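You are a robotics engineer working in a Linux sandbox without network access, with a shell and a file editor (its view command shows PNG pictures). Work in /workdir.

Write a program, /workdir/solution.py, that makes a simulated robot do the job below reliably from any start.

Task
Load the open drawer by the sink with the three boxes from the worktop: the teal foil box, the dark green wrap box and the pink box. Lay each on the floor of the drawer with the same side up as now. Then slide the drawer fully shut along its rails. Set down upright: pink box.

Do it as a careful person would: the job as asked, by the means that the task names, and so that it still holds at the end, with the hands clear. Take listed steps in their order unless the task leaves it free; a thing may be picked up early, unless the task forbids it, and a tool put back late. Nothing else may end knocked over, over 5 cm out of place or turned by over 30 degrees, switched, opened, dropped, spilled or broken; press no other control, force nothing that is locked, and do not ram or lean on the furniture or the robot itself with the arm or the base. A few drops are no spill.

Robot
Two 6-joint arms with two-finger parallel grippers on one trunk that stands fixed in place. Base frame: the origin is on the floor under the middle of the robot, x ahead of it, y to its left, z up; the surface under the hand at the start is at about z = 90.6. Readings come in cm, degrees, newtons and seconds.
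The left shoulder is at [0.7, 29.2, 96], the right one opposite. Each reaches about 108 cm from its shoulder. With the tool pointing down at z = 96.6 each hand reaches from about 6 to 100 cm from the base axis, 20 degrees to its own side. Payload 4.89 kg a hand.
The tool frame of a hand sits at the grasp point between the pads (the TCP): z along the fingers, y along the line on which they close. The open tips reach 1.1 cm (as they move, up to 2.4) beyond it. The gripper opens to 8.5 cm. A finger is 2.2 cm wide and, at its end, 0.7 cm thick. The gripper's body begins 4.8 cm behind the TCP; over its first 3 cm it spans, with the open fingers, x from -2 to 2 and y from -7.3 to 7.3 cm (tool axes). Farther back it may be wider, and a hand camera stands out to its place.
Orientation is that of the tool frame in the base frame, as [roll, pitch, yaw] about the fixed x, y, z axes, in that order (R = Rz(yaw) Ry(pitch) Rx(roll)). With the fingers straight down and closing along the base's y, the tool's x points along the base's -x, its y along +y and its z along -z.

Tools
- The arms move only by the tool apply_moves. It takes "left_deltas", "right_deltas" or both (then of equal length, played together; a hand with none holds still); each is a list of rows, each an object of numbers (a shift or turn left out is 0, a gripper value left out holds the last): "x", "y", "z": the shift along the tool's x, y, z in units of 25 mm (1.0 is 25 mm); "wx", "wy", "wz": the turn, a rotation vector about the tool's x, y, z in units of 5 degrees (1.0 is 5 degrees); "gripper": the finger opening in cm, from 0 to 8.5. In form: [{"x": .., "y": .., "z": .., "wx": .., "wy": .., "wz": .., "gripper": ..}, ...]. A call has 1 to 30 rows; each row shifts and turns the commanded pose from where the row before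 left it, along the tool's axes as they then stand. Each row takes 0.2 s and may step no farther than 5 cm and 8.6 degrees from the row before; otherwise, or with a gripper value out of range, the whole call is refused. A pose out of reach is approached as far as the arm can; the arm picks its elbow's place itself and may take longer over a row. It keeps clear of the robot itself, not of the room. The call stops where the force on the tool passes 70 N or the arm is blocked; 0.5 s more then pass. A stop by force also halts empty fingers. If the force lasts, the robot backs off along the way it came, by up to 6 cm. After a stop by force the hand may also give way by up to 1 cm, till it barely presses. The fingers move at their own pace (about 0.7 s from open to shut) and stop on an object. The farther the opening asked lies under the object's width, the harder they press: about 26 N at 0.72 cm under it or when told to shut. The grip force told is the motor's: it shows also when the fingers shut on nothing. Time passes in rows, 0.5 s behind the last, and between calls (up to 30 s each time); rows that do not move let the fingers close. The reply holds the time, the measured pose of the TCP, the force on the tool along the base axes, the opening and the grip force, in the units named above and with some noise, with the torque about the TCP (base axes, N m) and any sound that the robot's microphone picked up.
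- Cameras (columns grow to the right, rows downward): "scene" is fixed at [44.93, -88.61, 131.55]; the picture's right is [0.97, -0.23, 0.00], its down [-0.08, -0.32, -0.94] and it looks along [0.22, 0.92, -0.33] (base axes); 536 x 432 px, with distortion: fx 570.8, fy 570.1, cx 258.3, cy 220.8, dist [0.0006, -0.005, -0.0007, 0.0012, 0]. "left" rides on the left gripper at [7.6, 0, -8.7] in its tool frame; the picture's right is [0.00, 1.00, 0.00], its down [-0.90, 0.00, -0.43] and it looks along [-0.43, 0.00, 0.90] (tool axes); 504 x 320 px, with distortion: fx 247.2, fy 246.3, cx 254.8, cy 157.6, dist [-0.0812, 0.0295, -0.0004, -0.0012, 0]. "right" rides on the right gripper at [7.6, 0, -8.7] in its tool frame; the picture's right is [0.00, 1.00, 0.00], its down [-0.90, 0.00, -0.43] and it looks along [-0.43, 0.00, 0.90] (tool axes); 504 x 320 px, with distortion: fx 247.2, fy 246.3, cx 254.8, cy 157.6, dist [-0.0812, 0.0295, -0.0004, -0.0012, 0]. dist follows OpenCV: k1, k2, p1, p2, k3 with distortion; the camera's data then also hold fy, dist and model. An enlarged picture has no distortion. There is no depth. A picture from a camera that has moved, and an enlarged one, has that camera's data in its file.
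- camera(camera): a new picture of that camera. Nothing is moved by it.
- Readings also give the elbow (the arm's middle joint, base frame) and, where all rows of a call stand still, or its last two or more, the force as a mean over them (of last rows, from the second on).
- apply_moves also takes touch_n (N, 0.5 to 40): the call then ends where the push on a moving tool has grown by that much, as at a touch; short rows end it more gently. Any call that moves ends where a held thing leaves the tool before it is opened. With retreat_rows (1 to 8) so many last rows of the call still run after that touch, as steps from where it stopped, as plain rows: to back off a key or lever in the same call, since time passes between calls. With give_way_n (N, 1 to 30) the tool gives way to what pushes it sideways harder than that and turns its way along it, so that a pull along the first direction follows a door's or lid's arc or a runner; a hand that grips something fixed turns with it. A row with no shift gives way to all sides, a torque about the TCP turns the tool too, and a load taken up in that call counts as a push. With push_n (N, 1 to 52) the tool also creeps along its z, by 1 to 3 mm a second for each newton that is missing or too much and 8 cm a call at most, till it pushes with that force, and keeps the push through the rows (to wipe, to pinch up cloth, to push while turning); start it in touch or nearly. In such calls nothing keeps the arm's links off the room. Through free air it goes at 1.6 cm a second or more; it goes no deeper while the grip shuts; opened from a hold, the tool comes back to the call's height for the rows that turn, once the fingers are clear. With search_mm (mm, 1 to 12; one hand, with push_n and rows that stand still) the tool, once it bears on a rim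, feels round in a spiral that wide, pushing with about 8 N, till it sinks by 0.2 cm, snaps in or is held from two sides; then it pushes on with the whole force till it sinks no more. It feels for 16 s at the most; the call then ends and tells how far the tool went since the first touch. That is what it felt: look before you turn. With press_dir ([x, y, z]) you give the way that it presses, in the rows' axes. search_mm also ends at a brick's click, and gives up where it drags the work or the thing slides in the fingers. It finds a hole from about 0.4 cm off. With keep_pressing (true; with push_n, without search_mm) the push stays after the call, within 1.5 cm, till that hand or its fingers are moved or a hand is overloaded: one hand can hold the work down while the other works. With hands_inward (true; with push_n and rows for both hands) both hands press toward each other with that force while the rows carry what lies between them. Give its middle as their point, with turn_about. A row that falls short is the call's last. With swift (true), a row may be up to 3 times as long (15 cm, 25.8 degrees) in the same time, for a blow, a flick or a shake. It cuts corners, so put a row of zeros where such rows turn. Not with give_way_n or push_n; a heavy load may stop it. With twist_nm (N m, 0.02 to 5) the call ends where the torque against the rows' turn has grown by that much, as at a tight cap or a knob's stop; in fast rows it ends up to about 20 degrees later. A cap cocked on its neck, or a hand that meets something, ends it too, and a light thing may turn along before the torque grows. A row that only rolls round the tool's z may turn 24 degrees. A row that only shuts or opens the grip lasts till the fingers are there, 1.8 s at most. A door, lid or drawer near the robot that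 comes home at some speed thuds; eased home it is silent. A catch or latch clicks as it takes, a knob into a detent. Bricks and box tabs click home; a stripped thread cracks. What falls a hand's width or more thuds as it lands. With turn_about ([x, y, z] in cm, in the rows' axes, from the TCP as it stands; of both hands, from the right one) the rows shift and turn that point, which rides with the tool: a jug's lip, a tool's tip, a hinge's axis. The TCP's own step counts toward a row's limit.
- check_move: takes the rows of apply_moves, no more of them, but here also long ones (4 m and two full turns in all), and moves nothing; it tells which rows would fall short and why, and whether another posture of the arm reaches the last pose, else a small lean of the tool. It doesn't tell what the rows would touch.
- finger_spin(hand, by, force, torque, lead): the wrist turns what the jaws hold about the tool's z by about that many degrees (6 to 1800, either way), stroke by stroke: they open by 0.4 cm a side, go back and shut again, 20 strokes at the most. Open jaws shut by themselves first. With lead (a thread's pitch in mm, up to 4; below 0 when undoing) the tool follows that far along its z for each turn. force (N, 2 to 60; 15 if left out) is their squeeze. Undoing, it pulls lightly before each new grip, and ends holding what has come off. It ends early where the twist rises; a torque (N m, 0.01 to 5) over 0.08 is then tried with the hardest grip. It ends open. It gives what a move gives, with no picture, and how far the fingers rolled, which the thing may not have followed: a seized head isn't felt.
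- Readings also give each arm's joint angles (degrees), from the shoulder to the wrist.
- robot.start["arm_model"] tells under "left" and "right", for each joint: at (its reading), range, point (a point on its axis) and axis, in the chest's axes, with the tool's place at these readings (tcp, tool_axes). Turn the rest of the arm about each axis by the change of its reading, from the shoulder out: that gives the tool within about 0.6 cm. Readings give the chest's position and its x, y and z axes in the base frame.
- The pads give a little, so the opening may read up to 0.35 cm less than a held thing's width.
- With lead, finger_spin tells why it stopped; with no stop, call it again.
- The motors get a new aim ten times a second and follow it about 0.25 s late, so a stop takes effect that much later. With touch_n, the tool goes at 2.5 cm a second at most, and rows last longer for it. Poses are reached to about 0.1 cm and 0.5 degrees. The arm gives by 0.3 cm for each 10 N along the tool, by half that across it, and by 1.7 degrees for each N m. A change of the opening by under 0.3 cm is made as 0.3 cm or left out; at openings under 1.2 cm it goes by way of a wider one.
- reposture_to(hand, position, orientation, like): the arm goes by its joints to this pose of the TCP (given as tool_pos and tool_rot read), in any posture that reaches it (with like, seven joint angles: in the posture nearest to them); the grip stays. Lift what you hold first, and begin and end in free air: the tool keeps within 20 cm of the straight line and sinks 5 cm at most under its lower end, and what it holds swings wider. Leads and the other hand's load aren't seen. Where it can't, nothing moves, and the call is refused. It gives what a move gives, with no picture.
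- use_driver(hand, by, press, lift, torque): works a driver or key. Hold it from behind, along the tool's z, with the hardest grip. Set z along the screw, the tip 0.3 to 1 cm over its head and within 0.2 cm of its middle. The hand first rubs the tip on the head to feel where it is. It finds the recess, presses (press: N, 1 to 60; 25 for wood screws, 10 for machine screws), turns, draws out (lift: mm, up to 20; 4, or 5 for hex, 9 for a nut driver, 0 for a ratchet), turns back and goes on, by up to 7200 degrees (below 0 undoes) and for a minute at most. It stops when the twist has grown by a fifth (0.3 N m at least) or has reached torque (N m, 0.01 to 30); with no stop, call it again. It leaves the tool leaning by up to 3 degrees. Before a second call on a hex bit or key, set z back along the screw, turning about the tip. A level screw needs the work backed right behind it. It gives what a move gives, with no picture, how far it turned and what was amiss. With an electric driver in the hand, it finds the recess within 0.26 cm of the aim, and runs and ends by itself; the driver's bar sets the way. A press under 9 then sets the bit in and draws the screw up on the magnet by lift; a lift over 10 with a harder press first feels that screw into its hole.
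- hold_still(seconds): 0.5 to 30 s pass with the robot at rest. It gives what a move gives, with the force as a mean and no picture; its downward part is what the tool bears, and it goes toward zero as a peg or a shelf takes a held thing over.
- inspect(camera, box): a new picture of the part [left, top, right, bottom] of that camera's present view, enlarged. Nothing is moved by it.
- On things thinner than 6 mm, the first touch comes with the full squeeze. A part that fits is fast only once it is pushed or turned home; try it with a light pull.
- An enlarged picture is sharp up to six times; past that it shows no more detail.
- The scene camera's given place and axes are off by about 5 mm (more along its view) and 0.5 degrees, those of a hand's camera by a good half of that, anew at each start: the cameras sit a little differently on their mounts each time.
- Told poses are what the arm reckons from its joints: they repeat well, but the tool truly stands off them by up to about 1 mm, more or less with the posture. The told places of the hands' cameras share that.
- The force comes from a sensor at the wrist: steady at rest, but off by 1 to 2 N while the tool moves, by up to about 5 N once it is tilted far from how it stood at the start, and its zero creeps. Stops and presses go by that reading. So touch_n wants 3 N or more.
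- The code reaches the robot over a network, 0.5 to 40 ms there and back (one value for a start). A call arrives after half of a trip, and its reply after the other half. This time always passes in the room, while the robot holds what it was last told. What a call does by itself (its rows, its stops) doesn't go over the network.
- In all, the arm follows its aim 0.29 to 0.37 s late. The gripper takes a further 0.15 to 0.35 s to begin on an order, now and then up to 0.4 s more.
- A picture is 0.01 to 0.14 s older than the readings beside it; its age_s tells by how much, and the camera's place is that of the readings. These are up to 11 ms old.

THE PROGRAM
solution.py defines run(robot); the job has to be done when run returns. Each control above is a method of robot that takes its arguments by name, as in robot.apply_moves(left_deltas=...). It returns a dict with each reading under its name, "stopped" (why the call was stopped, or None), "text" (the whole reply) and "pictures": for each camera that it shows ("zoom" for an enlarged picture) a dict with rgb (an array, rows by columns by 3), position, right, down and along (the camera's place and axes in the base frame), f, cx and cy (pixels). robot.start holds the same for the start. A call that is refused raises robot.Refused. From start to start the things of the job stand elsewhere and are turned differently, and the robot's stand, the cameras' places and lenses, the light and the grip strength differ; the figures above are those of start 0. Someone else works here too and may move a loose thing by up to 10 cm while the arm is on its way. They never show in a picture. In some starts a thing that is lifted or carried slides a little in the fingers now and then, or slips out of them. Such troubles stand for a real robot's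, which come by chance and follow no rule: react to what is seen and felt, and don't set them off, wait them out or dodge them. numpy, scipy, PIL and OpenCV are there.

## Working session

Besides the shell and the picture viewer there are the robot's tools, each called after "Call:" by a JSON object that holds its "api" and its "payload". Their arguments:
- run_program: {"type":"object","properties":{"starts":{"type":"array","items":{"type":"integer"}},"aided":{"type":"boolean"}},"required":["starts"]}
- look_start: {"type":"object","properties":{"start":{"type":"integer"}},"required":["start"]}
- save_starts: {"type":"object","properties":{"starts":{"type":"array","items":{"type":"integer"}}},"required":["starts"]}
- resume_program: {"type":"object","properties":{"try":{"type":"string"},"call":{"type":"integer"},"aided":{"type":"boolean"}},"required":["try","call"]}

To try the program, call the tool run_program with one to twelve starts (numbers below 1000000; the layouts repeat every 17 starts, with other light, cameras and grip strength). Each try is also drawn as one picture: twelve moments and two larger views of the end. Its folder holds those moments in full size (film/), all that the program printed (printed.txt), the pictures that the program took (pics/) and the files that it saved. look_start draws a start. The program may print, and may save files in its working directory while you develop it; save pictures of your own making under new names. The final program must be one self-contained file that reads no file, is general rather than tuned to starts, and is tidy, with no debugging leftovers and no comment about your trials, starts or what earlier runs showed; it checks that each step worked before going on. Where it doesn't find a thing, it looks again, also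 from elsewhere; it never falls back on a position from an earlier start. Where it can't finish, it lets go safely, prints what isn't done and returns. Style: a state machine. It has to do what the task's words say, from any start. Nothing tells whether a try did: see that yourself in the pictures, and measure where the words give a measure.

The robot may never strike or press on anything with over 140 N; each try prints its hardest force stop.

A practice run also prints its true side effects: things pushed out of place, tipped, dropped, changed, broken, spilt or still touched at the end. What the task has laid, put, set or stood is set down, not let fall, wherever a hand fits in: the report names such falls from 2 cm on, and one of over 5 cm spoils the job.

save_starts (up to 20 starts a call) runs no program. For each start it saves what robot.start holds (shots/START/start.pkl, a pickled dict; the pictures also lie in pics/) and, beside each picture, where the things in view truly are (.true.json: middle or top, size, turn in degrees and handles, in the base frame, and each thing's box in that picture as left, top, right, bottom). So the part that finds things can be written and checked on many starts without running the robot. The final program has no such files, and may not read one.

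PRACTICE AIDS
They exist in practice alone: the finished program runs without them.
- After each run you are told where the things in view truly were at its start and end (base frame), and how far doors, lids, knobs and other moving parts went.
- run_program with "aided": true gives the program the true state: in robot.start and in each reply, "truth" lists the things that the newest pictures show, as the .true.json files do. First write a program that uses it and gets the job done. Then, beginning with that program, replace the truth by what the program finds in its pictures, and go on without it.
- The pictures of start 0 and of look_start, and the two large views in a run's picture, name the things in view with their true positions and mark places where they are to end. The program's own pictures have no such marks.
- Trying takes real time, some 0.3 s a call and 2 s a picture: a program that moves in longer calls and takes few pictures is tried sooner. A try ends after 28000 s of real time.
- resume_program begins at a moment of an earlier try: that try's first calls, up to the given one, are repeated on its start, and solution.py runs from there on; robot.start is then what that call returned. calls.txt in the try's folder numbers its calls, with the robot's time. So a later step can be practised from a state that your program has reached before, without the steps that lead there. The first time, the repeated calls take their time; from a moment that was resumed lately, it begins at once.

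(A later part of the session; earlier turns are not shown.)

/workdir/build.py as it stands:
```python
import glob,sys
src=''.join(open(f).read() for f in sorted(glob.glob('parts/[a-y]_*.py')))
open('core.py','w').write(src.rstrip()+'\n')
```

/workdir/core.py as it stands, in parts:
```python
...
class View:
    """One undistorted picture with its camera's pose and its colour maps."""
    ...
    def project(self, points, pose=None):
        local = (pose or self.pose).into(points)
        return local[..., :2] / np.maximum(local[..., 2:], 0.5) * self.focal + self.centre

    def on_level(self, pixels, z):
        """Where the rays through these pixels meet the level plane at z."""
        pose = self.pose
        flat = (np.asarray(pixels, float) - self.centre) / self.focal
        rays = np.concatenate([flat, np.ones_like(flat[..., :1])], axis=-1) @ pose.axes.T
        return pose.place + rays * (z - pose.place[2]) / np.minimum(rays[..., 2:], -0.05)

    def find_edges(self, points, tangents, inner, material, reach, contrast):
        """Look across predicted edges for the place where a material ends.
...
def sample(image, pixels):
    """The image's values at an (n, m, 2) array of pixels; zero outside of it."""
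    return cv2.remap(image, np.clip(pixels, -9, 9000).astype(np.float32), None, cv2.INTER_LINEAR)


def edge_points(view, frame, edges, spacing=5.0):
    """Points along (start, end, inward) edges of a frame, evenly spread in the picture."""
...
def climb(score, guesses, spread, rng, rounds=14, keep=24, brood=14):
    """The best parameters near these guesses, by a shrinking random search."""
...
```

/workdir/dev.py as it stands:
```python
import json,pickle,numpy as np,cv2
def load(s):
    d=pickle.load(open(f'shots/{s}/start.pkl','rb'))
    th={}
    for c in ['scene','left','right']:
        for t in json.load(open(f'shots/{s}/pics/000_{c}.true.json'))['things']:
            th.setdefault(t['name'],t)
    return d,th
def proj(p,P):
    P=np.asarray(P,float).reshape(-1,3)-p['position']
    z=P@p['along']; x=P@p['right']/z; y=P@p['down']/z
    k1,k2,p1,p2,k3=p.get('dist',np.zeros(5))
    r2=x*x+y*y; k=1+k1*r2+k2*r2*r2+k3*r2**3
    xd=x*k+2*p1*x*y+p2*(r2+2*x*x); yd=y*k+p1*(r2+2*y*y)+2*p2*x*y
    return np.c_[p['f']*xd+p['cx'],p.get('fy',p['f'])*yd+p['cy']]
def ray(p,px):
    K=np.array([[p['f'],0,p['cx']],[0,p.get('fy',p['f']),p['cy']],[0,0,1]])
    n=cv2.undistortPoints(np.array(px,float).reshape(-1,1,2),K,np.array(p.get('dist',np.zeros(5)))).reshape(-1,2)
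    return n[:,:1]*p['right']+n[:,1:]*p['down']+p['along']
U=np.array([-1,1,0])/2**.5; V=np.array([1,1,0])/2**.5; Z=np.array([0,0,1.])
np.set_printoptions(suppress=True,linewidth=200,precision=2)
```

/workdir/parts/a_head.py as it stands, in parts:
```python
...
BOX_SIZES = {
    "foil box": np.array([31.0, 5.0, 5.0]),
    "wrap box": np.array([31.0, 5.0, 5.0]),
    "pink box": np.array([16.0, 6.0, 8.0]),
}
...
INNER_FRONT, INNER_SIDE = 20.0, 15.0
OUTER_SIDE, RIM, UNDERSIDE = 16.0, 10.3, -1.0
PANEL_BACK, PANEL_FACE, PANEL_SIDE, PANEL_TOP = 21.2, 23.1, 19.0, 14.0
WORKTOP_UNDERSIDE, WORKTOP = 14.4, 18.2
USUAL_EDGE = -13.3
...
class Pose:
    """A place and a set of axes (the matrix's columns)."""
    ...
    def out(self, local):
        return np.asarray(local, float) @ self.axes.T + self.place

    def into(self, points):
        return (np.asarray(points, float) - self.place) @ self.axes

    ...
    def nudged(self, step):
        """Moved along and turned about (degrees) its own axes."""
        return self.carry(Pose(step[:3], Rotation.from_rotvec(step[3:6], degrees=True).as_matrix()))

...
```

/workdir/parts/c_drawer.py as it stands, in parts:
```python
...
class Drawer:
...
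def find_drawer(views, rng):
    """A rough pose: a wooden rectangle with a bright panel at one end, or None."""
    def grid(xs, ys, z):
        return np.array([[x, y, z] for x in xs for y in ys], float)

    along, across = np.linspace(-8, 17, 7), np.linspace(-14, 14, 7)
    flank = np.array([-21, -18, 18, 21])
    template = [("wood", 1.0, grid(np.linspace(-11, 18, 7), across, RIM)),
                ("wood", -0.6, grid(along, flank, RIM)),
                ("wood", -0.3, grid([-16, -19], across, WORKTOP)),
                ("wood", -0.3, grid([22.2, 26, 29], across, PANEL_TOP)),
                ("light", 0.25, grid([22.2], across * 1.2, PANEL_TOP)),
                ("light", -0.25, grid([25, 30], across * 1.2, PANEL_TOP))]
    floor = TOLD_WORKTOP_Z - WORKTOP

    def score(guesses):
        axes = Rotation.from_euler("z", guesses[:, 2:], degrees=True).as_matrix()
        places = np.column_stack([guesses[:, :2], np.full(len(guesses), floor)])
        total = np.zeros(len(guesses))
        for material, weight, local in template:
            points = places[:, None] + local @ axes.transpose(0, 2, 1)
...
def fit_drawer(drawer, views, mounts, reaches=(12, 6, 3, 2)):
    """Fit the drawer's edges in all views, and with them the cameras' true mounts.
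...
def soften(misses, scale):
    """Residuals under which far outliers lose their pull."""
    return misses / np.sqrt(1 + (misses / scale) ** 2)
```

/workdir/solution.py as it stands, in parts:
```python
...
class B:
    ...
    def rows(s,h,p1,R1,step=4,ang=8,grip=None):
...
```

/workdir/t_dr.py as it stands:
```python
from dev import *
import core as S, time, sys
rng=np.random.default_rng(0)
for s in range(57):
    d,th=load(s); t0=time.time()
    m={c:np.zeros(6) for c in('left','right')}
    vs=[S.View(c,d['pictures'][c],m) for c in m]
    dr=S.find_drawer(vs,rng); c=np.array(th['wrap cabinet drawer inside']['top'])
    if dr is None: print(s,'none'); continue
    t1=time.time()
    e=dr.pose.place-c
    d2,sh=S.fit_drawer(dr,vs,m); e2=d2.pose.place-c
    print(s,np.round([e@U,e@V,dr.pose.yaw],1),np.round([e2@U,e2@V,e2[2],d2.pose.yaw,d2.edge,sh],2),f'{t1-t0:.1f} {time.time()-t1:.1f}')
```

```bash
cd /workdir; python3 - <<'E'
s=open('parts/a_head.py').read()
s=s.replace("OUTER_SIDE, RIM, UNDERSIDE = 16.0, 10.3, -1.0","OUTER_SIDE, RIM, UNDERSIDE = 16.05, 9.9, -0.6")
s=s.replace("21.2, 23.1, 19.0, 14.0","21.1, 23.1, 19.1, 13.6").replace("14.4, 18.2","15.2, 18.2").replace("-13.3","-13.5")
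open('parts/a_head.py','w').write(s)
s=open('parts/c_drawer.py').read()
s=s.replace('''                ("light", -0.25, grid([25, 30], across * 1.2, PANEL_TOP))]''','''                ("light", 0.25, grid([-16], across * 1.2, WORKTOP)),
                ("light", -0.5, grid([25, 30, 33], across * 1.2, PANEL_TOP))]''')
open('parts/c_drawer.py','w').write(s)
E
cat > parts/d_box.py <<'E'
# ---------------------------------------------------------------- the boxes

def cuboid_edges():
    """A unit cuboid's edges as (start, end, normal of one face, normal of the other)."""
    edges = []
    for axis, first, second in itertools.product(range(3), (-1, 1), (-1, 1)):
        one, other = first * np.eye(3)[(axis + 1) % 3], second * np.eye(3)[(axis + 2) % 3]
        along = np.cross(one, other)
        edges.append((one + other - along, one + other + along, one, other))
    return np.array(edges)


CUBOID = cuboid_edges()
CORNERS = np.array(list(itertools.product((-1, 1), repeat=3)), float)

# How far a box may be from its first guess: along its x, y, z and about them.
RESTING = np.array([5.0, 5.0, 0.08, 0.2, 0.2, 15.0])
GRIPPED = np.array([4.0, 0.15, 1.5, 0.7, 8.0, 1.0])
ADRIFT = np.array([5.0, 3.0, 3.0, 15.0, 15.0, 15.0])


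class Silhouette:
    """Rates poses of a box by how well its outline covers its colour in one view."""

    def __init__(self, view, name):
        self.view, self.half = view, BOX_SIZES[name] / 2
        colour = cv2.morphologyEx(view.maps[name], cv2.MORPH_CLOSE, np.ones((5, 5))) * view.seen
        hiding = np.maximum.reduce([view.maps[other] for other in (*BOX_SIZES, "dark")] + [colour])
        self.mass = float(colour.sum())
        self.sums = np.cumsum(np.dstack([colour, (1 - hiding) * view.seen]), axis=1, dtype=np.float32)

    def cover(self, places, axes):
        """The colour and the bare background inside each outline, summed round its border."""
        view, eye = self.view, self.view.pose
        towards = np.einsum("ni,nij->nj", eye.place - places, axes)
        faces = [towards @ CUBOID[:, k].T > np.abs(CUBOID[:, k]) @ self.half for k in (2, 3)]
        sense = faces[1].astype(float) - faces[0]
        ends = [eye.into(places[:, None] + (CUBOID[:, k] * self.half) @ axes.transpose(0, 2, 1)) for k in (0, 1)]
        low, high = np.zeros_like(sense), np.ones_like(sense)
        for row, sign in ((0, 1), (view.size[1] - 1, -1)):
            start, end = (sign * (p[..., 1] * view.focal[1] + p[..., 2] * (view.centre[1] - row)) for p in ends)
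            cut = start / np.where(start == end, 1e-9, start - end)
            low = np.where(start < 0, np.maximum(low, np.where(end < 0, 1, cut)), low)
            high = np.where(end < 0, np.minimum(high, np.where(start < 0, 0, cut)), high)
        first, last = (p[..., :2] / np.maximum(p[..., 2:], 0.05) * view.focal + view.centre for p in
                       (ends[0] + t[..., None] * (ends[1] - ends[0]) for t in (low, high)))
        pixels = first[:, :, None] + (np.arange(10)[:, None] + 0.5) / 10 * (last - first)[:, :, None]
        pixels[..., 0] = np.clip(pixels[..., 0], 0, view.size[0] - 1)
        values = sample(self.sums, pixels.reshape(len(places), -1, 2)).reshape(len(places), 12, 10, 2)
        rise = sense * (high > low) * (last - first)[..., 1]
        return np.maximum(np.einsum("ne,nec->cn", rise, values.mean(axis=2)), 0)

    def rate(self, places, axes):
        colour, bare = self.cover(places, axes)
        return colour / (self.mass + 0.6 * bare + 60)


def search_box(shapes, guesses, spread, rng, rounds=16):
    """The best pose near guesses of (x, y, z, roll, pitch, yaw), and its rating."""
    def poses(rows):
        return rows[:, :3], Rotation.from_euler("xyz", rows[:, 3:], degrees=True).as_matrix()

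    best, rating = climb(lambda rows: sum(shape.rate(*poses(rows)) for shape in shapes),
                         guesses, np.array(spread, float), rng, rounds)
    places, axes = poses(best[None])
    return Pose(places[0], axes[0]), rating


def scatter_guesses(shapes, name, z, roll, pitch, rng, count=1500):
    """Guesses on a level, wherever the box's colour shows."""
    spots = []
    for shape in shapes:
        pixels = np.argwhere(shape.view.maps[name] * shape.view.seen > 0.6)[:, ::-1]
        if len(pixels) > 30:
            spots.append(shape.view.on_level(pixels[rng.integers(len(pixels), size=count // len(shapes))], z))
    if not spots:
        return None
    spots = np.vstack(spots)
    spots[:, :2] += rng.normal(size=(len(spots), 2)) * 1.5
    return np.column_stack([spots[:, :2], np.tile([z, roll, pitch], (len(spots), 1)),
                            rng.uniform(0, 360, len(spots))])


def outline_edges(name, pose, eye):
    """The box's outline from this eye, without the lower edges along pale labels."""
    half, towards = BOX_SIZES[name] / 2, pose.into(eye)
    edges = []
    for start, end, one, other in CUBOID:
        shown = [towards @ normal > np.abs(normal) @ half for normal in (one, other)]
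        if shown[0] == shown[1]:
            continue
        start, end, inward = start * half, end * half, -(one + other)
        if name == "pink box" or start[2] > 0 or end[2] > 0:
            edges.append((start, end, inward))
        elif start[1] == end[1]:
            edges += [(start, start + 0.17 * (end - start), inward), (end, end + 0.17 * (start - end), inward)]
    return edges


def fit_box(name, guess, views, slack, reaches=(6, 3, 2)):
    """Fit the box's outline to the edges in all views.

    Gives the pose, the share of its outline that was found, and the doubt in its six numbers.
    """
    step = np.zeros(6)
    for reach in reaches:
        pose, marks, sought = guess.nudged(step), [], 0
        for view in views:
            edges = outline_edges(name, pose, view.pose.place)
            if not edges:
                continue
            nearness = np.clip(30 / np.linalg.norm(view.pose.place - pose.place), 1, 3)
            local, tangents, inner = edge_points(view, pose, edges, spacing=4 * nearness)
            found, pixels, normals, count = view.find_edges(
                pose.out(local), tangents, inner, name, round(reach * nearness), 0.3)
            marks.append((view, view.pose, local[found], pixels, normals / nearness))
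            sought += count

        def misses(x):
            moved = guess.nudged(x)
            return np.concatenate([np.sum(normals * (view.project(moved.out(local), eye) - pixels), axis=1)
                                   for view, eye, local, pixels, normals in marks])

        fit = least_squares(lambda x: np.append(0.7 * soften(misses(x), reach / 3), x / slack), step, max_nfev=15)
        step = fit.x
    share = np.sum(np.abs(misses(step)) < 1.3) / max(sought, 1)
    return guess.nudged(step), share, np.sqrt(np.diag(np.linalg.inv(fit.jac.T @ fit.jac)))


E
cat >> dev.py <<'E'
NAMES={'foil box':'foil box','wrap box':'wrap box','pink box':'zip bags box'}
def true_pose(t):
    yaw=t['yaw']+(90 if t['size'][1]>20 else 0)
    return np.array(t['centre']),yaw
def err(pose,t):
    c,yaw=true_pose(t); a=np.radians(yaw); d=pose.place-c
    return np.array([d@[np.cos(a),np.sin(a),0],d@[-np.sin(a),np.cos(a),0],d[2],(pose.yaw-yaw+90)%180-90])
E
cat > t_box.py <<'E'
from dev import *
import core as S, time, sys
rng=np.random.default_rng(0)
for s in range(0,57,2):
    d,th=load(s); t0=time.time()
    m={c:np.zeros(6) for c in('left','right')}
    vs=[S.View(c,d['pictures'][c],m) for c in m]
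    dr=S.find_drawer(vs,rng); c=np.array(th['wrap cabinet drawer inside']['top'])
    d2,sh=S.fit_drawer(dr,vs,m); e2=d2.pose.place-c
    print(s,np.array([e2@U,e2@V,e2[2],d2.pose.yaw,d2.edge,sh]))
    for n in S.BOX_SIZES:
        t0=time.time()
        sh=[S.Silhouette(v,n) for v in vs]
        g=S.scatter_guesses(sh,n,d2.worktop_z+S.BOX_SIZES[n][2]/2,0,0,rng)
        if g is None: print('   ',n,'none'); continue
        p,r=S.search_box(sh,g,[2,2,0,0,0,6],rng); t1=time.time()
        q,share,sd=S.fit_box(n,p,vs,S.RESTING)
        print('   ',n,err(p,th[NAMES[n]]),round(r,2),err(q,th[NAMES[n]]),round(share,2),sd[[0,1,5]],f'{t1-t0:.2f} {time.time()-t1:.2f}')
E
python3 build.py; python3 t_dr.py | awk '{print}' | cut -c1-100 | head -60; python3 t_box.py
```

```text
0 [ -0.9   0.5 134.7] [ -0.54  -0.02  -0.4  134.96 -12.58   0.8 ] 0.3 0.1
1 [  0.1  -0.4 135.4] [ -0.03  -0.23   0.49 134.85 -13.46   0.97] 0.3 0.1
2 [  0.5   0.7 132.8] [ -0.04   0.14   0.11 135.01 -13.44   0.89] 0.3 0.1
3 [ -0.4  -0.6 135. ] [ -0.05  -0.24   0.03 134.99 -13.6    0.82] 0.3 0.1
4 [ -0.2  -0.5 132.6] [ -0.12  -0.07  -0.19 134.99 -13.41   0.95] 0.3 0.1
5 [ -0.6  -0.6 134.8] [ -0.38   0.24   0.15 134.68 -13.44   0.92] 0.3 0.1
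6 [ -0.3  -1.2 134.8] [ -0.09  -0.33  -0.22 135.06 -13.51   0.8 ] 0.3 0.1
7 [ -0.3  -1.5 133.2] [ -0.14  -0.19  -0.21 134.96 -13.42   0.81] 0.3 0.1
8 [ -0.6  -1.1 136.1] [ -0.07  -0.26   0.   135.33 -13.49   0.96] 0.3 0.1
9 [ -0.9  -1.2 135.6] [ -0.12  -0.15  -0.   135.01 -13.49   0.81] 0.3 0.1
10 [  0.   -1.2 133.9] [ -0.04  -0.36   0.15 135.09 -13.6    0.81] 0.3 0.1
11 [  0.2   0.  134.4] [  0.18  -0.28   0.53 135.07 -13.5    0.97] 0.3 0.1
12 [ -0.1  -0.8 135.2] [  0.46  -0.01   0.04 135.02 -13.32   0.86] 0.3 0.1
13 [ -0.2   0.6 134.8] [  0.27   0.15   0.04 135.14 -13.41   0.88] 0.3 0.1
14 [  0.2  -1.1 132.2] [ -0.19   0.04  -0.14 135.09 -13.49   0.83] 0.3 0.1
15 [ -0.9  -1.1 135.1] [ -0.22  -0.16   0.01 134.99 -13.54   0.96] 0.3 0.1
16 [ -1.    0.  138.9] [ -0.56  -0.14   0.41 135.1  -13.47   0.78] 0.3 0.1
17 [ -0.3   0.1 135.3] [  0.25   0.08   0.25 135.15 -13.46   0.94] 0.3 0.1
18 [ -0.2   1.1 134.4] [  0.03   0.17   0.06 135.06 -13.36   0.86] 0.3 0.1
19 [ -0.    0.6 133.7] [  0.17   0.05   0.15 135.03 -13.41   0.99] 0.3 0.1
20 [ -0.5  -0.9 134.8] [  0.07  -0.04   0.22 134.96 -13.36   0.86] 0.3 0.1
21 [ -0.3  -1.3 134.8] [ -0.11  -0.06   0.21 134.95 -13.37   0.74] 0.3 0.1
22 [ -0.2  -1.1 135. ] [ -0.14  -0.06   0.35 135.17 -13.36   0.89] 0.3 0.1
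23 [ -0.2   0.7 134. ] [ -0.33  -0.29  -0.23 134.74 -13.53   0.72] 0.3 0.1
24 [  0.4  -0.5 134.1] [ -0.12  -0.15  -0.19 134.92 -13.44   0.83] 0.3 0.1
25 [ -0.6  -0.2 136.6] [ -0.29   0.35  -0.77 135.04 -13.45   0.84] 0.3 0.1
26 [  0.2   0.6 136.9] [ -0.04   0.22   0.2  134.99 -13.33   0.98] 0.3 0.1
27 [ -0.9  -0.5 136.5] [ -0.39   0.09   0.13 134.89 -13.54   0.91] 0.3 0.1
28 [ -0.5  -1.3 135. ] [  0.15   0.12   0.1  134.97 -13.42   0.94] 0.3 0.1
29 [ -0.   -0.8 132.7] [  0.19  -0.07   0.07 135.29 -13.39   0.81] 0.3 0.2
30 [ -0.4   0.7 137.6] [ -0.39   0.04   0.19 135.07 -13.48   0.84] 0.3 0.1
31 [  0.1   0.2 133.8] [ -0.04   0.06  -0.03 135.03 -13.45   0.83] 0.3 0.1
32 [ -0.1  -1.1 135.8] [  0.71  -0.2   -0.02 135.28 -14.01   0.82] 0.3 0.2
33 [  0.4  -1.3 134.6] [ -0.12   0.04   0.44 134.95 -13.28   0.79] 0.3 0.2
34 [ -0.6   0.6 135. ] [ -0.04  -0.05   0.29 134.92 -13.5    0.85] 0.3 0.1
35 [ -1.   -1.3 135.6] [ -0.39  -0.1   -0.15 135.16 -13.44   0.77] 0.3 0.2
36 [  4.6  -0.9 -40.6] [  6.24   0.03  -0.07 -45.29 -11.37   0.58] 0.3 0.2
37 [ -1.   -0.3 137.2] [ -0.58   0.27  -0.2  135.14 -13.52   0.96] 0.3 0.1
38 [ -0.2  -1.5 134.5] [  0.06  -0.11  -0.22 134.84 -13.5    0.84] 0.3 0.2
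39 [ -0.8  -1.5 133.9] [ -0.29   0.05  -0.43 135.05 -13.36   0.84] 0.3 0.1
40 [ -0.   -0.6 134.3] [ -0.22   0.27  -0.16 135.27 -13.24   0.78] 0.3 0.2
41 [  1.   -1.1 136.6] [ -0.03  -0.01  -0.02 135.02 -13.56   0.78] 0.3 0.2
42 [ -0.5  -0.3 133.3] [ -0.46   0.16   0.04 135.06 -12.23   0.84] 0.3 0.2
43 [ -0.3  -0.9 135.9] [ -0.07  -0.1    0.26 134.97 -13.48   0.8 ] 0.3 0.1
44 [ -0.1  -0.7 133.9] [  0.05  -0.25   0.59 134.94 -13.38   0.96] 0.3 0.2
45 [ -0.6  -0.8 135.3] [ -0.26  -0.11  -0.3  135.19 -12.59   0.7 ] 0.3 0.2
46 [ -0.2  -0.1 136. ] [  0.02   0.3   -0.25 135.35 -13.38   0.87] 0.4 0.2
47 [ -0.1   0.2 133.5] [  0.17  -0.3    0.43 134.82 -13.45   0.97] 0.3 0.2
48 [  0.1  -1.2 134.8] [ -0.05  -0.23  -0.09 134.89 -13.65   0.8 ] 0.3 0.1
49 [ -0.2   0.5 134.7] [ -0.24   0.13   0.19 134.91 -13.44   0.89] 0.3 0.1
50 [  0.5   0.5 134.2] [  0.14  -0.07   0.72 135.21 -13.47   0.86] 0.3 0.1
51 [ -0.3  -0.2 131.3] [ -0.22   0.01  -0.16 134.96 -13.39   0.85] 0.3 0.2
52 [ -0.1  -0.9 136.3] [ -0.02  -0.32   0.57 134.68 -13.68   0.8 ] 0.3 0.1
53 [  5.   -0.7 -38.6] [  6.64   0.13  -0.18 -45.11  -9.54   0.64] 0.4 0.1
54 [ -0.   -1.  136.2] [  0.23   0.1    0.08 134.95 -13.69   0.85] 0.3 0.1
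55 [ -0.7  -1.4 135.4] [ -0.21  -0.32  -0.01 134.74 -13.45   0.85] 0.3 0.1
56 [  0.1  -0.2 133.1] [  0.02   0.17  -0.3  135.1  -13.36   0.9 ] 0.3 0.1
0 [ -0.54  -0.02  -0.4  134.96 -12.58   0.8 ]
    foil box [-0.18  0.99 -0.4  -0.05] 1.75 [-0.15  0.17 -0.4  -1.66] 0.52 [0.13 0.09 0.4 ] 0.13 0.03
    wrap box [ 2.22  0.11 -0.4  -3.02] 0.9 [ 5.26 -0.05 -0.41 -0.19] 0.3 [1.24 0.11 1.11] 0.12 0.03
    pink box [ 0.2  -0.25 -0.4   0.03] 1.07 [ 0.54 -0.16 -0.39  0.32] 0.54 [0.15 0.05 0.57] 0.11 0.03
2 [ -0.03   0.15   0.08 135.01 -13.44   0.89]
    foil box [ 0.18 -0.03  0.08  0.11] 1.74 [ 0.21 -0.02  0.05 -0.27] 0.59 [0.06 0.05 0.28] 0.12 0.02
    wrap box [ 0.14 -0.03  0.08  0.27] 1.62 [-0.18  0.03  0.06 -0.62] 0.51 [0.07 0.12 0.53] 0.12 0.02
    pink box [-0.45 -0.17  0.08  2.76] 0.82 [0.2  0.11 0.08 0.  ] 0.46 [0.1  0.06 0.52] 0.11 0.02
4 [ -0.12  -0.07  -0.19 134.99 -13.41   0.95]
    foil box [-0.07  0.03 -0.19  0.58] 1.71 [-0.06 -0.23 -0.2   0.32] 0.51 [0.08 0.11 0.51] 0.12 0.03
    wrap box [ 2.66  1.74 -0.19 -1.56] 1.61 [ 7.12 -0.15 -0.19 -0.37] 0.27 [1.19 0.13 1.21] 0.12 0.03
    pink box [ 0.21 -0.39 -0.19 -2.1 ] 0.86 [-0.16 -0.13 -0.19 -0.68] 0.59 [0.18 0.07 0.73] 0.11 0.03
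6 [ -0.12  -0.35  -0.16 135.06 -13.51   0.8 ]
    foil box [ 0.53  0.05 -0.16  0.78] 1.72 [ 0.19  0.08 -0.22  0.29] 0.68 [0.07 0.05 0.25] 0.13 0.02
    wrap box [ -1.34  -0.02  -0.16 -11.14] 1.06 [ -1.46  -0.49  -0.16 -15.87] 0.08 [4.99 0.51 2.22] 0.13 0.03
    pink box [ 0.27 -0.79 -0.16 13.47] 1.37 [ 0.29  0.13 -0.14  0.52] 0.83 [0.06 0.03 0.31] 0.12 0.03
8 [ -0.07  -0.26   0.   135.33 -13.49   0.96]
    foil box [-0.04  0.59  0.   -0.88] 1.81 [ 0.01 -0.14 -0.02  0.22] 0.73 [0.07 0.08 0.38] 0.12 0.03
    wrap box [ 2.39  0.16  0.   -2.52] 1.64 [ 0.45 -0.04  0.   -0.35] 0.37 [0.42 0.14 0.82] 0.12 0.02
    pink box [-0.17 -0.77  0.    2.38] 1.49 [ 0.11 -1.01 -0.    0.71] 0.39 [0.15 0.08 1.08] 0.12 0.03
10 [ -0.05  -0.37   0.17 135.07 -13.58   0.8 ]
    foil box [ 0.52  0.61  0.17 -1.  ] 1.57 [ 0.42  0.13  0.16 -0.02] 0.61 [0.09 0.09 0.42] 0.14 0.03
    wrap box [-3.42  1.34  0.17 -2.06] 1.5 [-2.25  0.07  0.16 -0.06] 0.49 [0.61 0.19 0.97] 0.12 0.02
    pink box [-0.69 -0.5   0.17 -0.85] 1.66 [-0.27 -0.47  0.18 -0.67] 0.83 [0.11 0.04 0.4 ] 0.13 0.03
12 [  0.46  -0.01   0.04 135.02 -13.32   0.85]
    foil box [-0.03 -0.15  0.04 -2.64] 1.83 [-0.12 -0.8   0.04 -0.52] 0.48 [0.11 0.13 0.53] 0.12 0.03
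    wrap box [ 11.99  -2.79   0.04 -12.76] 0.87 [ 11.83  -3.44   0.04 -11.77] 0.03 [5.   0.43 4.07] 0.10 0.02
    pink box [ 0.87 -0.65  0.04  1.15] 1.36 [ 1.17 -1.24  0.04  0.53] 0.25 [0.18 0.08 1.15] 0.11 0.03
14 [ -0.19   0.05  -0.14 135.09 -13.49   0.82]
    foil box [-0.03  0.65 -0.14 -1.87] 1.71 [ 0.42  0.05 -0.15 -0.4 ] 0.47 [0.29 0.12 0.56] 0.11 0.03
    wrap box [-0.28  0.25 -0.14 -1.89] 1.23 [ 0.15 -0.12 -0.14 -0.47] 0.43 [0.34 0.13 0.62] 0.11 0.02
    pink box [ 0.06 -0.12 -0.14  1.01] 1.71 [-0.05 -0.07 -0.15  0.93] 0.76 [0.1  0.06 0.41] 0.11 0.03
16 [ -0.57  -0.14   0.41 135.11 -13.48   0.78]
    foil box [-0.42  0.74  0.41 -0.71] 1.83 [-0.09  0.4   0.43 -0.64] 0.59 [0.1  0.11 0.52] 0.11 0.03
    wrap box [ 12.06   0.19   0.41 -16.8 ] 0.93 [ 12.11   0.39   0.42 -13.67] 0.11 [4.99 0.36 1.42] 0.11 0.02
    pink box [-0.52  0.41  0.41 -1.8 ] 0.93 [-0.17  0.32  0.4  -1.95] 0.52 [0.11 0.11 0.92] 0.10 0.03
18 [  0.03   0.17   0.07 135.06 -13.36   0.86]
    foil box [-0.24 -0.33  0.07  3.26] 1.8 [-0.24 -0.13  0.05 -0.25] 0.3 [0.09 0.16 0.73] 0.11 0.02
    wrap box [ 0.22 -0.1   0.07  1.65] 1.21 [-0.49 -0.18  0.06  0.86] 0.32 [0.48 0.17 0.73] 0.12 0.02
    pink box [-0.06 -0.08  0.07 -1.52] 0.98 [-0.09 -0.14  0.09 -0.73] 0.92 [0.04 0.05 0.42] 0.10 0.02
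20 [  0.07  -0.03   0.21 134.95 -13.36   0.86]
    foil box [-0.02  0.16  0.21 -0.8 ] 1.84 [-0.   -0.07  0.19 -1.6 ] 0.67 [0.09 0.08 0.37] 0.12 0.03
    wrap box [ 0.33 -0.07  0.21 -0.2 ] 1.66 [ 0.59 -0.48  0.21  0.11] 0.46 [0.25 0.16 0.66] 0.12 0.02
    pink box [ 0.35 -0.89  0.21  4.58] 1.49 [ 0.91 -1.41  0.21  8.93] 0.38 [0.15 0.07 0.73] 0.11 0.03
22 [ -0.14  -0.06   0.35 135.17 -13.36   0.89]
    foil box [ 0.08 -0.16  0.35 -0.66] 1.75 [ 0.15  0.27  0.35 -0.03] 0.53 [0.08 0.11 0.48] 0.12 0.03
    wrap box [-2.66  2.31  0.35 -5.48] 1.4 [ 0.45 -0.3   0.35 -0.15] 0.34 [0.4  0.52 2.56] 0.13 0.03
    pink box [ 0.35 -0.44  0.35 -0.46] 0.88 [ 0.48 -0.34  0.34 -1.77] 0.58 [0.12 0.1  0.96] 0.11 0.03
24 [ -0.12  -0.15  -0.19 134.92 -13.45   0.83]
    foil box [ 0.51  0.18 -0.19 -0.36] 1.71 [ 0.56 -0.09 -0.2  -0.06] 0.63 [0.15 0.08 0.41] 0.11 0.03
    wrap box [-8.94  2.78 -0.19 -6.82] 1.16 [-8.41  1.56 -0.19 -3.27] 0.22 [0.73 2.06 9.18] 0.12 0.02
    pink box [-0.3  -0.04 -0.19  3.47] 1.46 [-0.18  0.24 -0.21  4.51] 0.55 [0.17 0.09 0.85] 0.11 0.03
26 [ -0.03   0.22   0.19 134.99 -13.33   0.98]
    foil box [ 0.23 -0.06  0.19 -0.77] 1.74 [ 0.34  0.19  0.18 -0.46] 0.55 [0.07 0.1  0.45] 0.12 0.03
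    wrap box [ 0.93  0.74  0.19 -3.51] 1.37 [-0.5  -0.05  0.19 -0.69] 0.4 [0.28 0.17 0.92] 0.12 0.03
    pink box [ 0.1  -0.41  0.19 -0.86] 0.96 [ 0.04 -0.36  0.18 -0.84] 0.95 [0.03 0.06 0.53] 0.11 0.02
28 [  0.15   0.12   0.1  134.98 -13.42   0.94]
    foil box [-0.6   0.66  0.1  -2.79] 1.67 [-0.11 -0.18  0.07 -0.65] 0.59 [0.08 0.1  0.48] 0.12 0.03
    wrap box [-5.7   1.36  0.1   3.32] 1.5 [-5.95  1.85  0.1   1.83] 0.22 [0.66 0.29 1.27] 0.13 0.02
    pink box [-0.33  0.82  0.1  -7.63] 1.31 [-0.3   0.    0.03 -0.17] 0.88 [0.11 0.03 0.31] 0.12 0.03
30 [ -0.38   0.04   0.19 135.08 -13.49   0.84]
    foil box [-0.49  1.16  0.19 -2.19] 1.81 [ 0.03  0.3   0.17 -0.78] 0.69 [0.16 0.09 0.36] 0.12 0.03
    wrap box [ 0.03  0.46  0.19 -1.89] 1.87 [-0.48  0.03  0.19 -0.06] 0.56 [0.24 0.18 0.9 ] 0.12 0.02
    pink box [ 0.   -0.13  0.19  0.89] 1.74 [ 0.08 -0.34  0.14  0.64] 0.8 [0.05 0.08 0.66] 0.12 0.03
32 [  0.71  -0.2   -0.02 135.28 -14.01   0.82]
    foil box [-0.19  0.67 -0.02 -1.95] 1.8 [ 0.09 -0.13 -0.05  0.07] 0.68 [0.07 0.09 0.42] 0.11 0.03
    wrap box [-2.14  0.57 -0.02 -2.82] 1.61 [-0.36 -0.19 -0.02  0.56] 0.37 [0.42 0.14 0.78] 0.12 0.02
    pink box [ 0.21 -0.21 -0.02  0.39] 0.93 [ 0.19 -0.11 -0.02  0.24] 0.86 [0.12 0.04 0.45] 0.10 0.02
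34 [ -0.04  -0.05   0.29 134.92 -13.5    0.85]
    foil box [ 0.11  0.22  0.29 -0.77] 1.78 [-0.03  0.21  0.29 -0.87] 0.74 [0.08 0.1  0.44] 0.11 0.03
    wrap box [ 1.13  0.13  0.29 -0.82] 1.15 [ 0.78 -0.23  0.29 -0.22] 0.35 [0.36 0.34 1.82] 0.12 0.02
    pink box [-0.41 -0.32  0.29  0.14] 0.86 [-0.17 -0.27  0.28  0.23] 0.61 [0.13 0.06 0.6 ] 0.10 0.02
36 [  6.24   0.03  -0.07 -45.3  -11.37   0.58]
    foil box [-0.55  0.02 -0.07 -0.68] 1.75 [-0.02  0.3  -0.06 -0.22] 0.55 [0.05 0.06 0.32] 0.12 0.03
    wrap box [ 0.14  0.57 -0.07 -4.06] 1.72 [ 0.23 -0.17 -0.07 -1.83] 0.58 [0.07 0.13 0.55] 0.12 0.03
    pink box [-0.08 -0.14 -0.07  1.94] 0.81 [ 0.23  0.06 -0.08  0.38] 0.45 [0.14 0.07 0.74] 0.10 0.03
38 [  0.06  -0.1   -0.22 134.84 -13.51   0.84]
    foil box [ 0.14 -0.04 -0.22  0.07] 1.7 [ 0.13 -0.31 -0.25 -0.12] 0.63 [0.08 0.09 0.45] 0.11 0.02
    wrap box [ 0.35  1.06 -0.22 -4.48] 1.64 [ 0.69 -0.31 -0.22 -0.38] 0.3 [0.37 0.26 1.23] 0.11 0.02
    pink box [-2.05  0.87 -0.22 11.18] 0.67 [-0.33 -0.18 -0.23 -0.33] 0.61 [0.15 0.08 0.63] 0.09 0.02
40 [ -0.21   0.29  -0.24 135.32 -13.26   0.79]
    foil box [-1.62  1.29 -0.24 -1.78] 1.74 [-0.08 -0.1  -0.25  0.45] 0.51 [0.19 0.07 0.35] 0.11 0.02
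    wrap box [ 2.32 -0.12 -0.24  0.56] 1.68 [-0.04 -0.59 -0.25  2.68] 0.48 [0.31 0.52 2.45] 0.10 0.02
    pink box [ 0.11 -0.15 -0.24  0.09] 1.7 [ 0.16  0.04 -0.27  0.25] 0.64 [0.06 0.06 0.52] 0.10 0.02
42 [ -0.46   0.15   0.04 135.06 -12.23   0.84]
    foil box [-0.18  0.13  0.04 -1.  ] 1.78 [-0.27 -0.3   0.06  0.41] 0.44 [0.07 0.1  0.53] 0.10 0.03
    wrap box [ 1.53 -0.39  0.04 -4.22] 0.89 [ 3.9  -0.84  0.04 -0.64] 0.31 [1.37 0.12 0.86] 0.10 0.02
    pink box [-0.24 -0.88  0.04  3.31] 1.35 [-0.15 -0.85  0.04  2.64] 0.38 [0.14 0.1  0.9 ] 0.11 0.03
44 [  0.05  -0.25   0.59 134.94 -13.38   0.96]
    foil box [ 0.43  0.18  0.59 -1.27] 1.69 [ 0.29 -0.07  0.58 -1.39] 0.71 [0.07 0.09 0.4 ] 0.11 0.03
    wrap box [-0.11 -0.22  0.59  1.46] 1.48 [ 0.79 -0.54  0.59 -0.28] 0.42 [0.44 0.13 0.75] 0.11 0.02
    pink box [ 0.08 -0.12  0.59 -0.7 ] 0.9 [ 0.4   0.    0.58 -0.26] 0.75 [0.16 0.05 0.5 ] 0.09 0.02
46 [  0.01   0.3   -0.24 135.35 -13.37   0.87]
    foil box [-0.83  0.63 -0.24 -2.12] 1.8 [-0.54 -0.08 -0.25 -0.76] 0.66 [0.08 0.09 0.42] 0.10 0.03
    wrap box [  8.75   0.86  -0.24 -13.29] 1.41 [  8.53   0.77  -0.23 -10.29] 0.18 [0.2 0.2 1. ] 0.11 0.03
    pink box [-0.29 -0.26 -0.24 -0.51] 0.82 [ 0.18 -0.15 -0.24  0.1 ] 0.44 [0.19 0.07 0.75] 0.10 0.02
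48 [ -0.04  -0.23  -0.11 134.89 -13.66   0.8 ]
    foil box [ 0.29  0.58 -0.11 -0.9 ] 1.65 [ 0.15  0.24 -0.12 -0.65] 0.39 [0.08 0.15 0.61] 0.11 0.02
    wrap box [ -3.58  -1.46  -0.11 -13.49] 0.94 [ -4.21  -3.1   -0.11 -20.54] 0.03 [4.96 0.76 3.13] 0.11 0.02
    pink box [ 0.1  -0.41 -0.11  0.01] 1.33 [ 0.2  -0.35 -0.12 -0.23] 0.95 [0.04 0.04 0.4 ] 0.10 0.02
50 [  0.14  -0.07   0.72 135.21 -13.47   0.86]
    foil box [  0.36   3.27   0.72 -13.1 ] 1.82 [-0.47  2.38  0.72 -9.13] 0.14 [1.14 1.06 4.03] 0.10 0.02
    wrap box [-4.45  1.08  0.72  0.52] 1.24 [-0.16 -0.29  0.72 -0.69] 0.19 [0.27 0.18 0.77] 0.11 0.02
    pink box [-0.09  0.56  0.72 -1.27] 0.95 [0.04 0.36 0.71 0.19] 0.59 [0.05 0.06 0.62] 0.09 0.02
52 [ -0.02  -0.32   0.57 134.67 -13.68   0.8 ]
    foil box [ 0.04  0.92  0.57 -3.01] 1.81 [ 0.54  0.11  0.57 -0.79] 0.73 [0.08 0.1  0.42] 0.11 0.02
    wrap box [ 0.1   0.66  0.57 -2.72] 1.56 [ 0.88  0.67  0.57 -4.36] 0.32 [0.46 0.26 1.15] 0.11 0.02
    pink box [ 0.42 -0.68  0.57 -0.67] 1.73 [ 0.28 -0.49  0.56  1.09] 0.67 [0.07 0.07 0.59] 0.11 0.03
54 [  0.23   0.09   0.08 134.95 -13.69   0.85]
    foil box [0.04 0.1  0.08 0.  ] 1.61 [-0.04 -0.06  0.09 -0.74] 0.52 [0.07 0.11 0.46] 0.11 0.02
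    wrap box [-0.32  0.25  0.08 -1.21] 1.18 [-0.16 -0.07  0.08 -1.46] 0.17 [0.34 0.17 0.64] 0.11 0.02
    pink box [ 0.58 -0.82  0.08  4.09] 1.47 [ 0.24 -1.37  0.09 -0.56] 0.4 [0.08 0.05 0.59] 0.11 0.02
56 [  0.01   0.17  -0.3  135.09 -13.36   0.91]
    foil box [ 0.35  0.03 -0.3  -0.65] 1.78 [ 0.57  0.58 -0.3   0.8 ] 0.57 [0.09 0.11 0.5 ] 0.11 0.03
    wrap box [-0.45  0.67 -0.3  -4.14] 1.6 [-0.39 -0.65 -0.3  -1.25] 0.39 [0.13 0.16 0.69] 0.11 0.02
    pink box [-0.21  0.11 -0.3   2.74] 0.88 [-0.35  0.06 -0.31  2.38] 0.59 [0.12 0.08 0.69] 0.10 0.02
```

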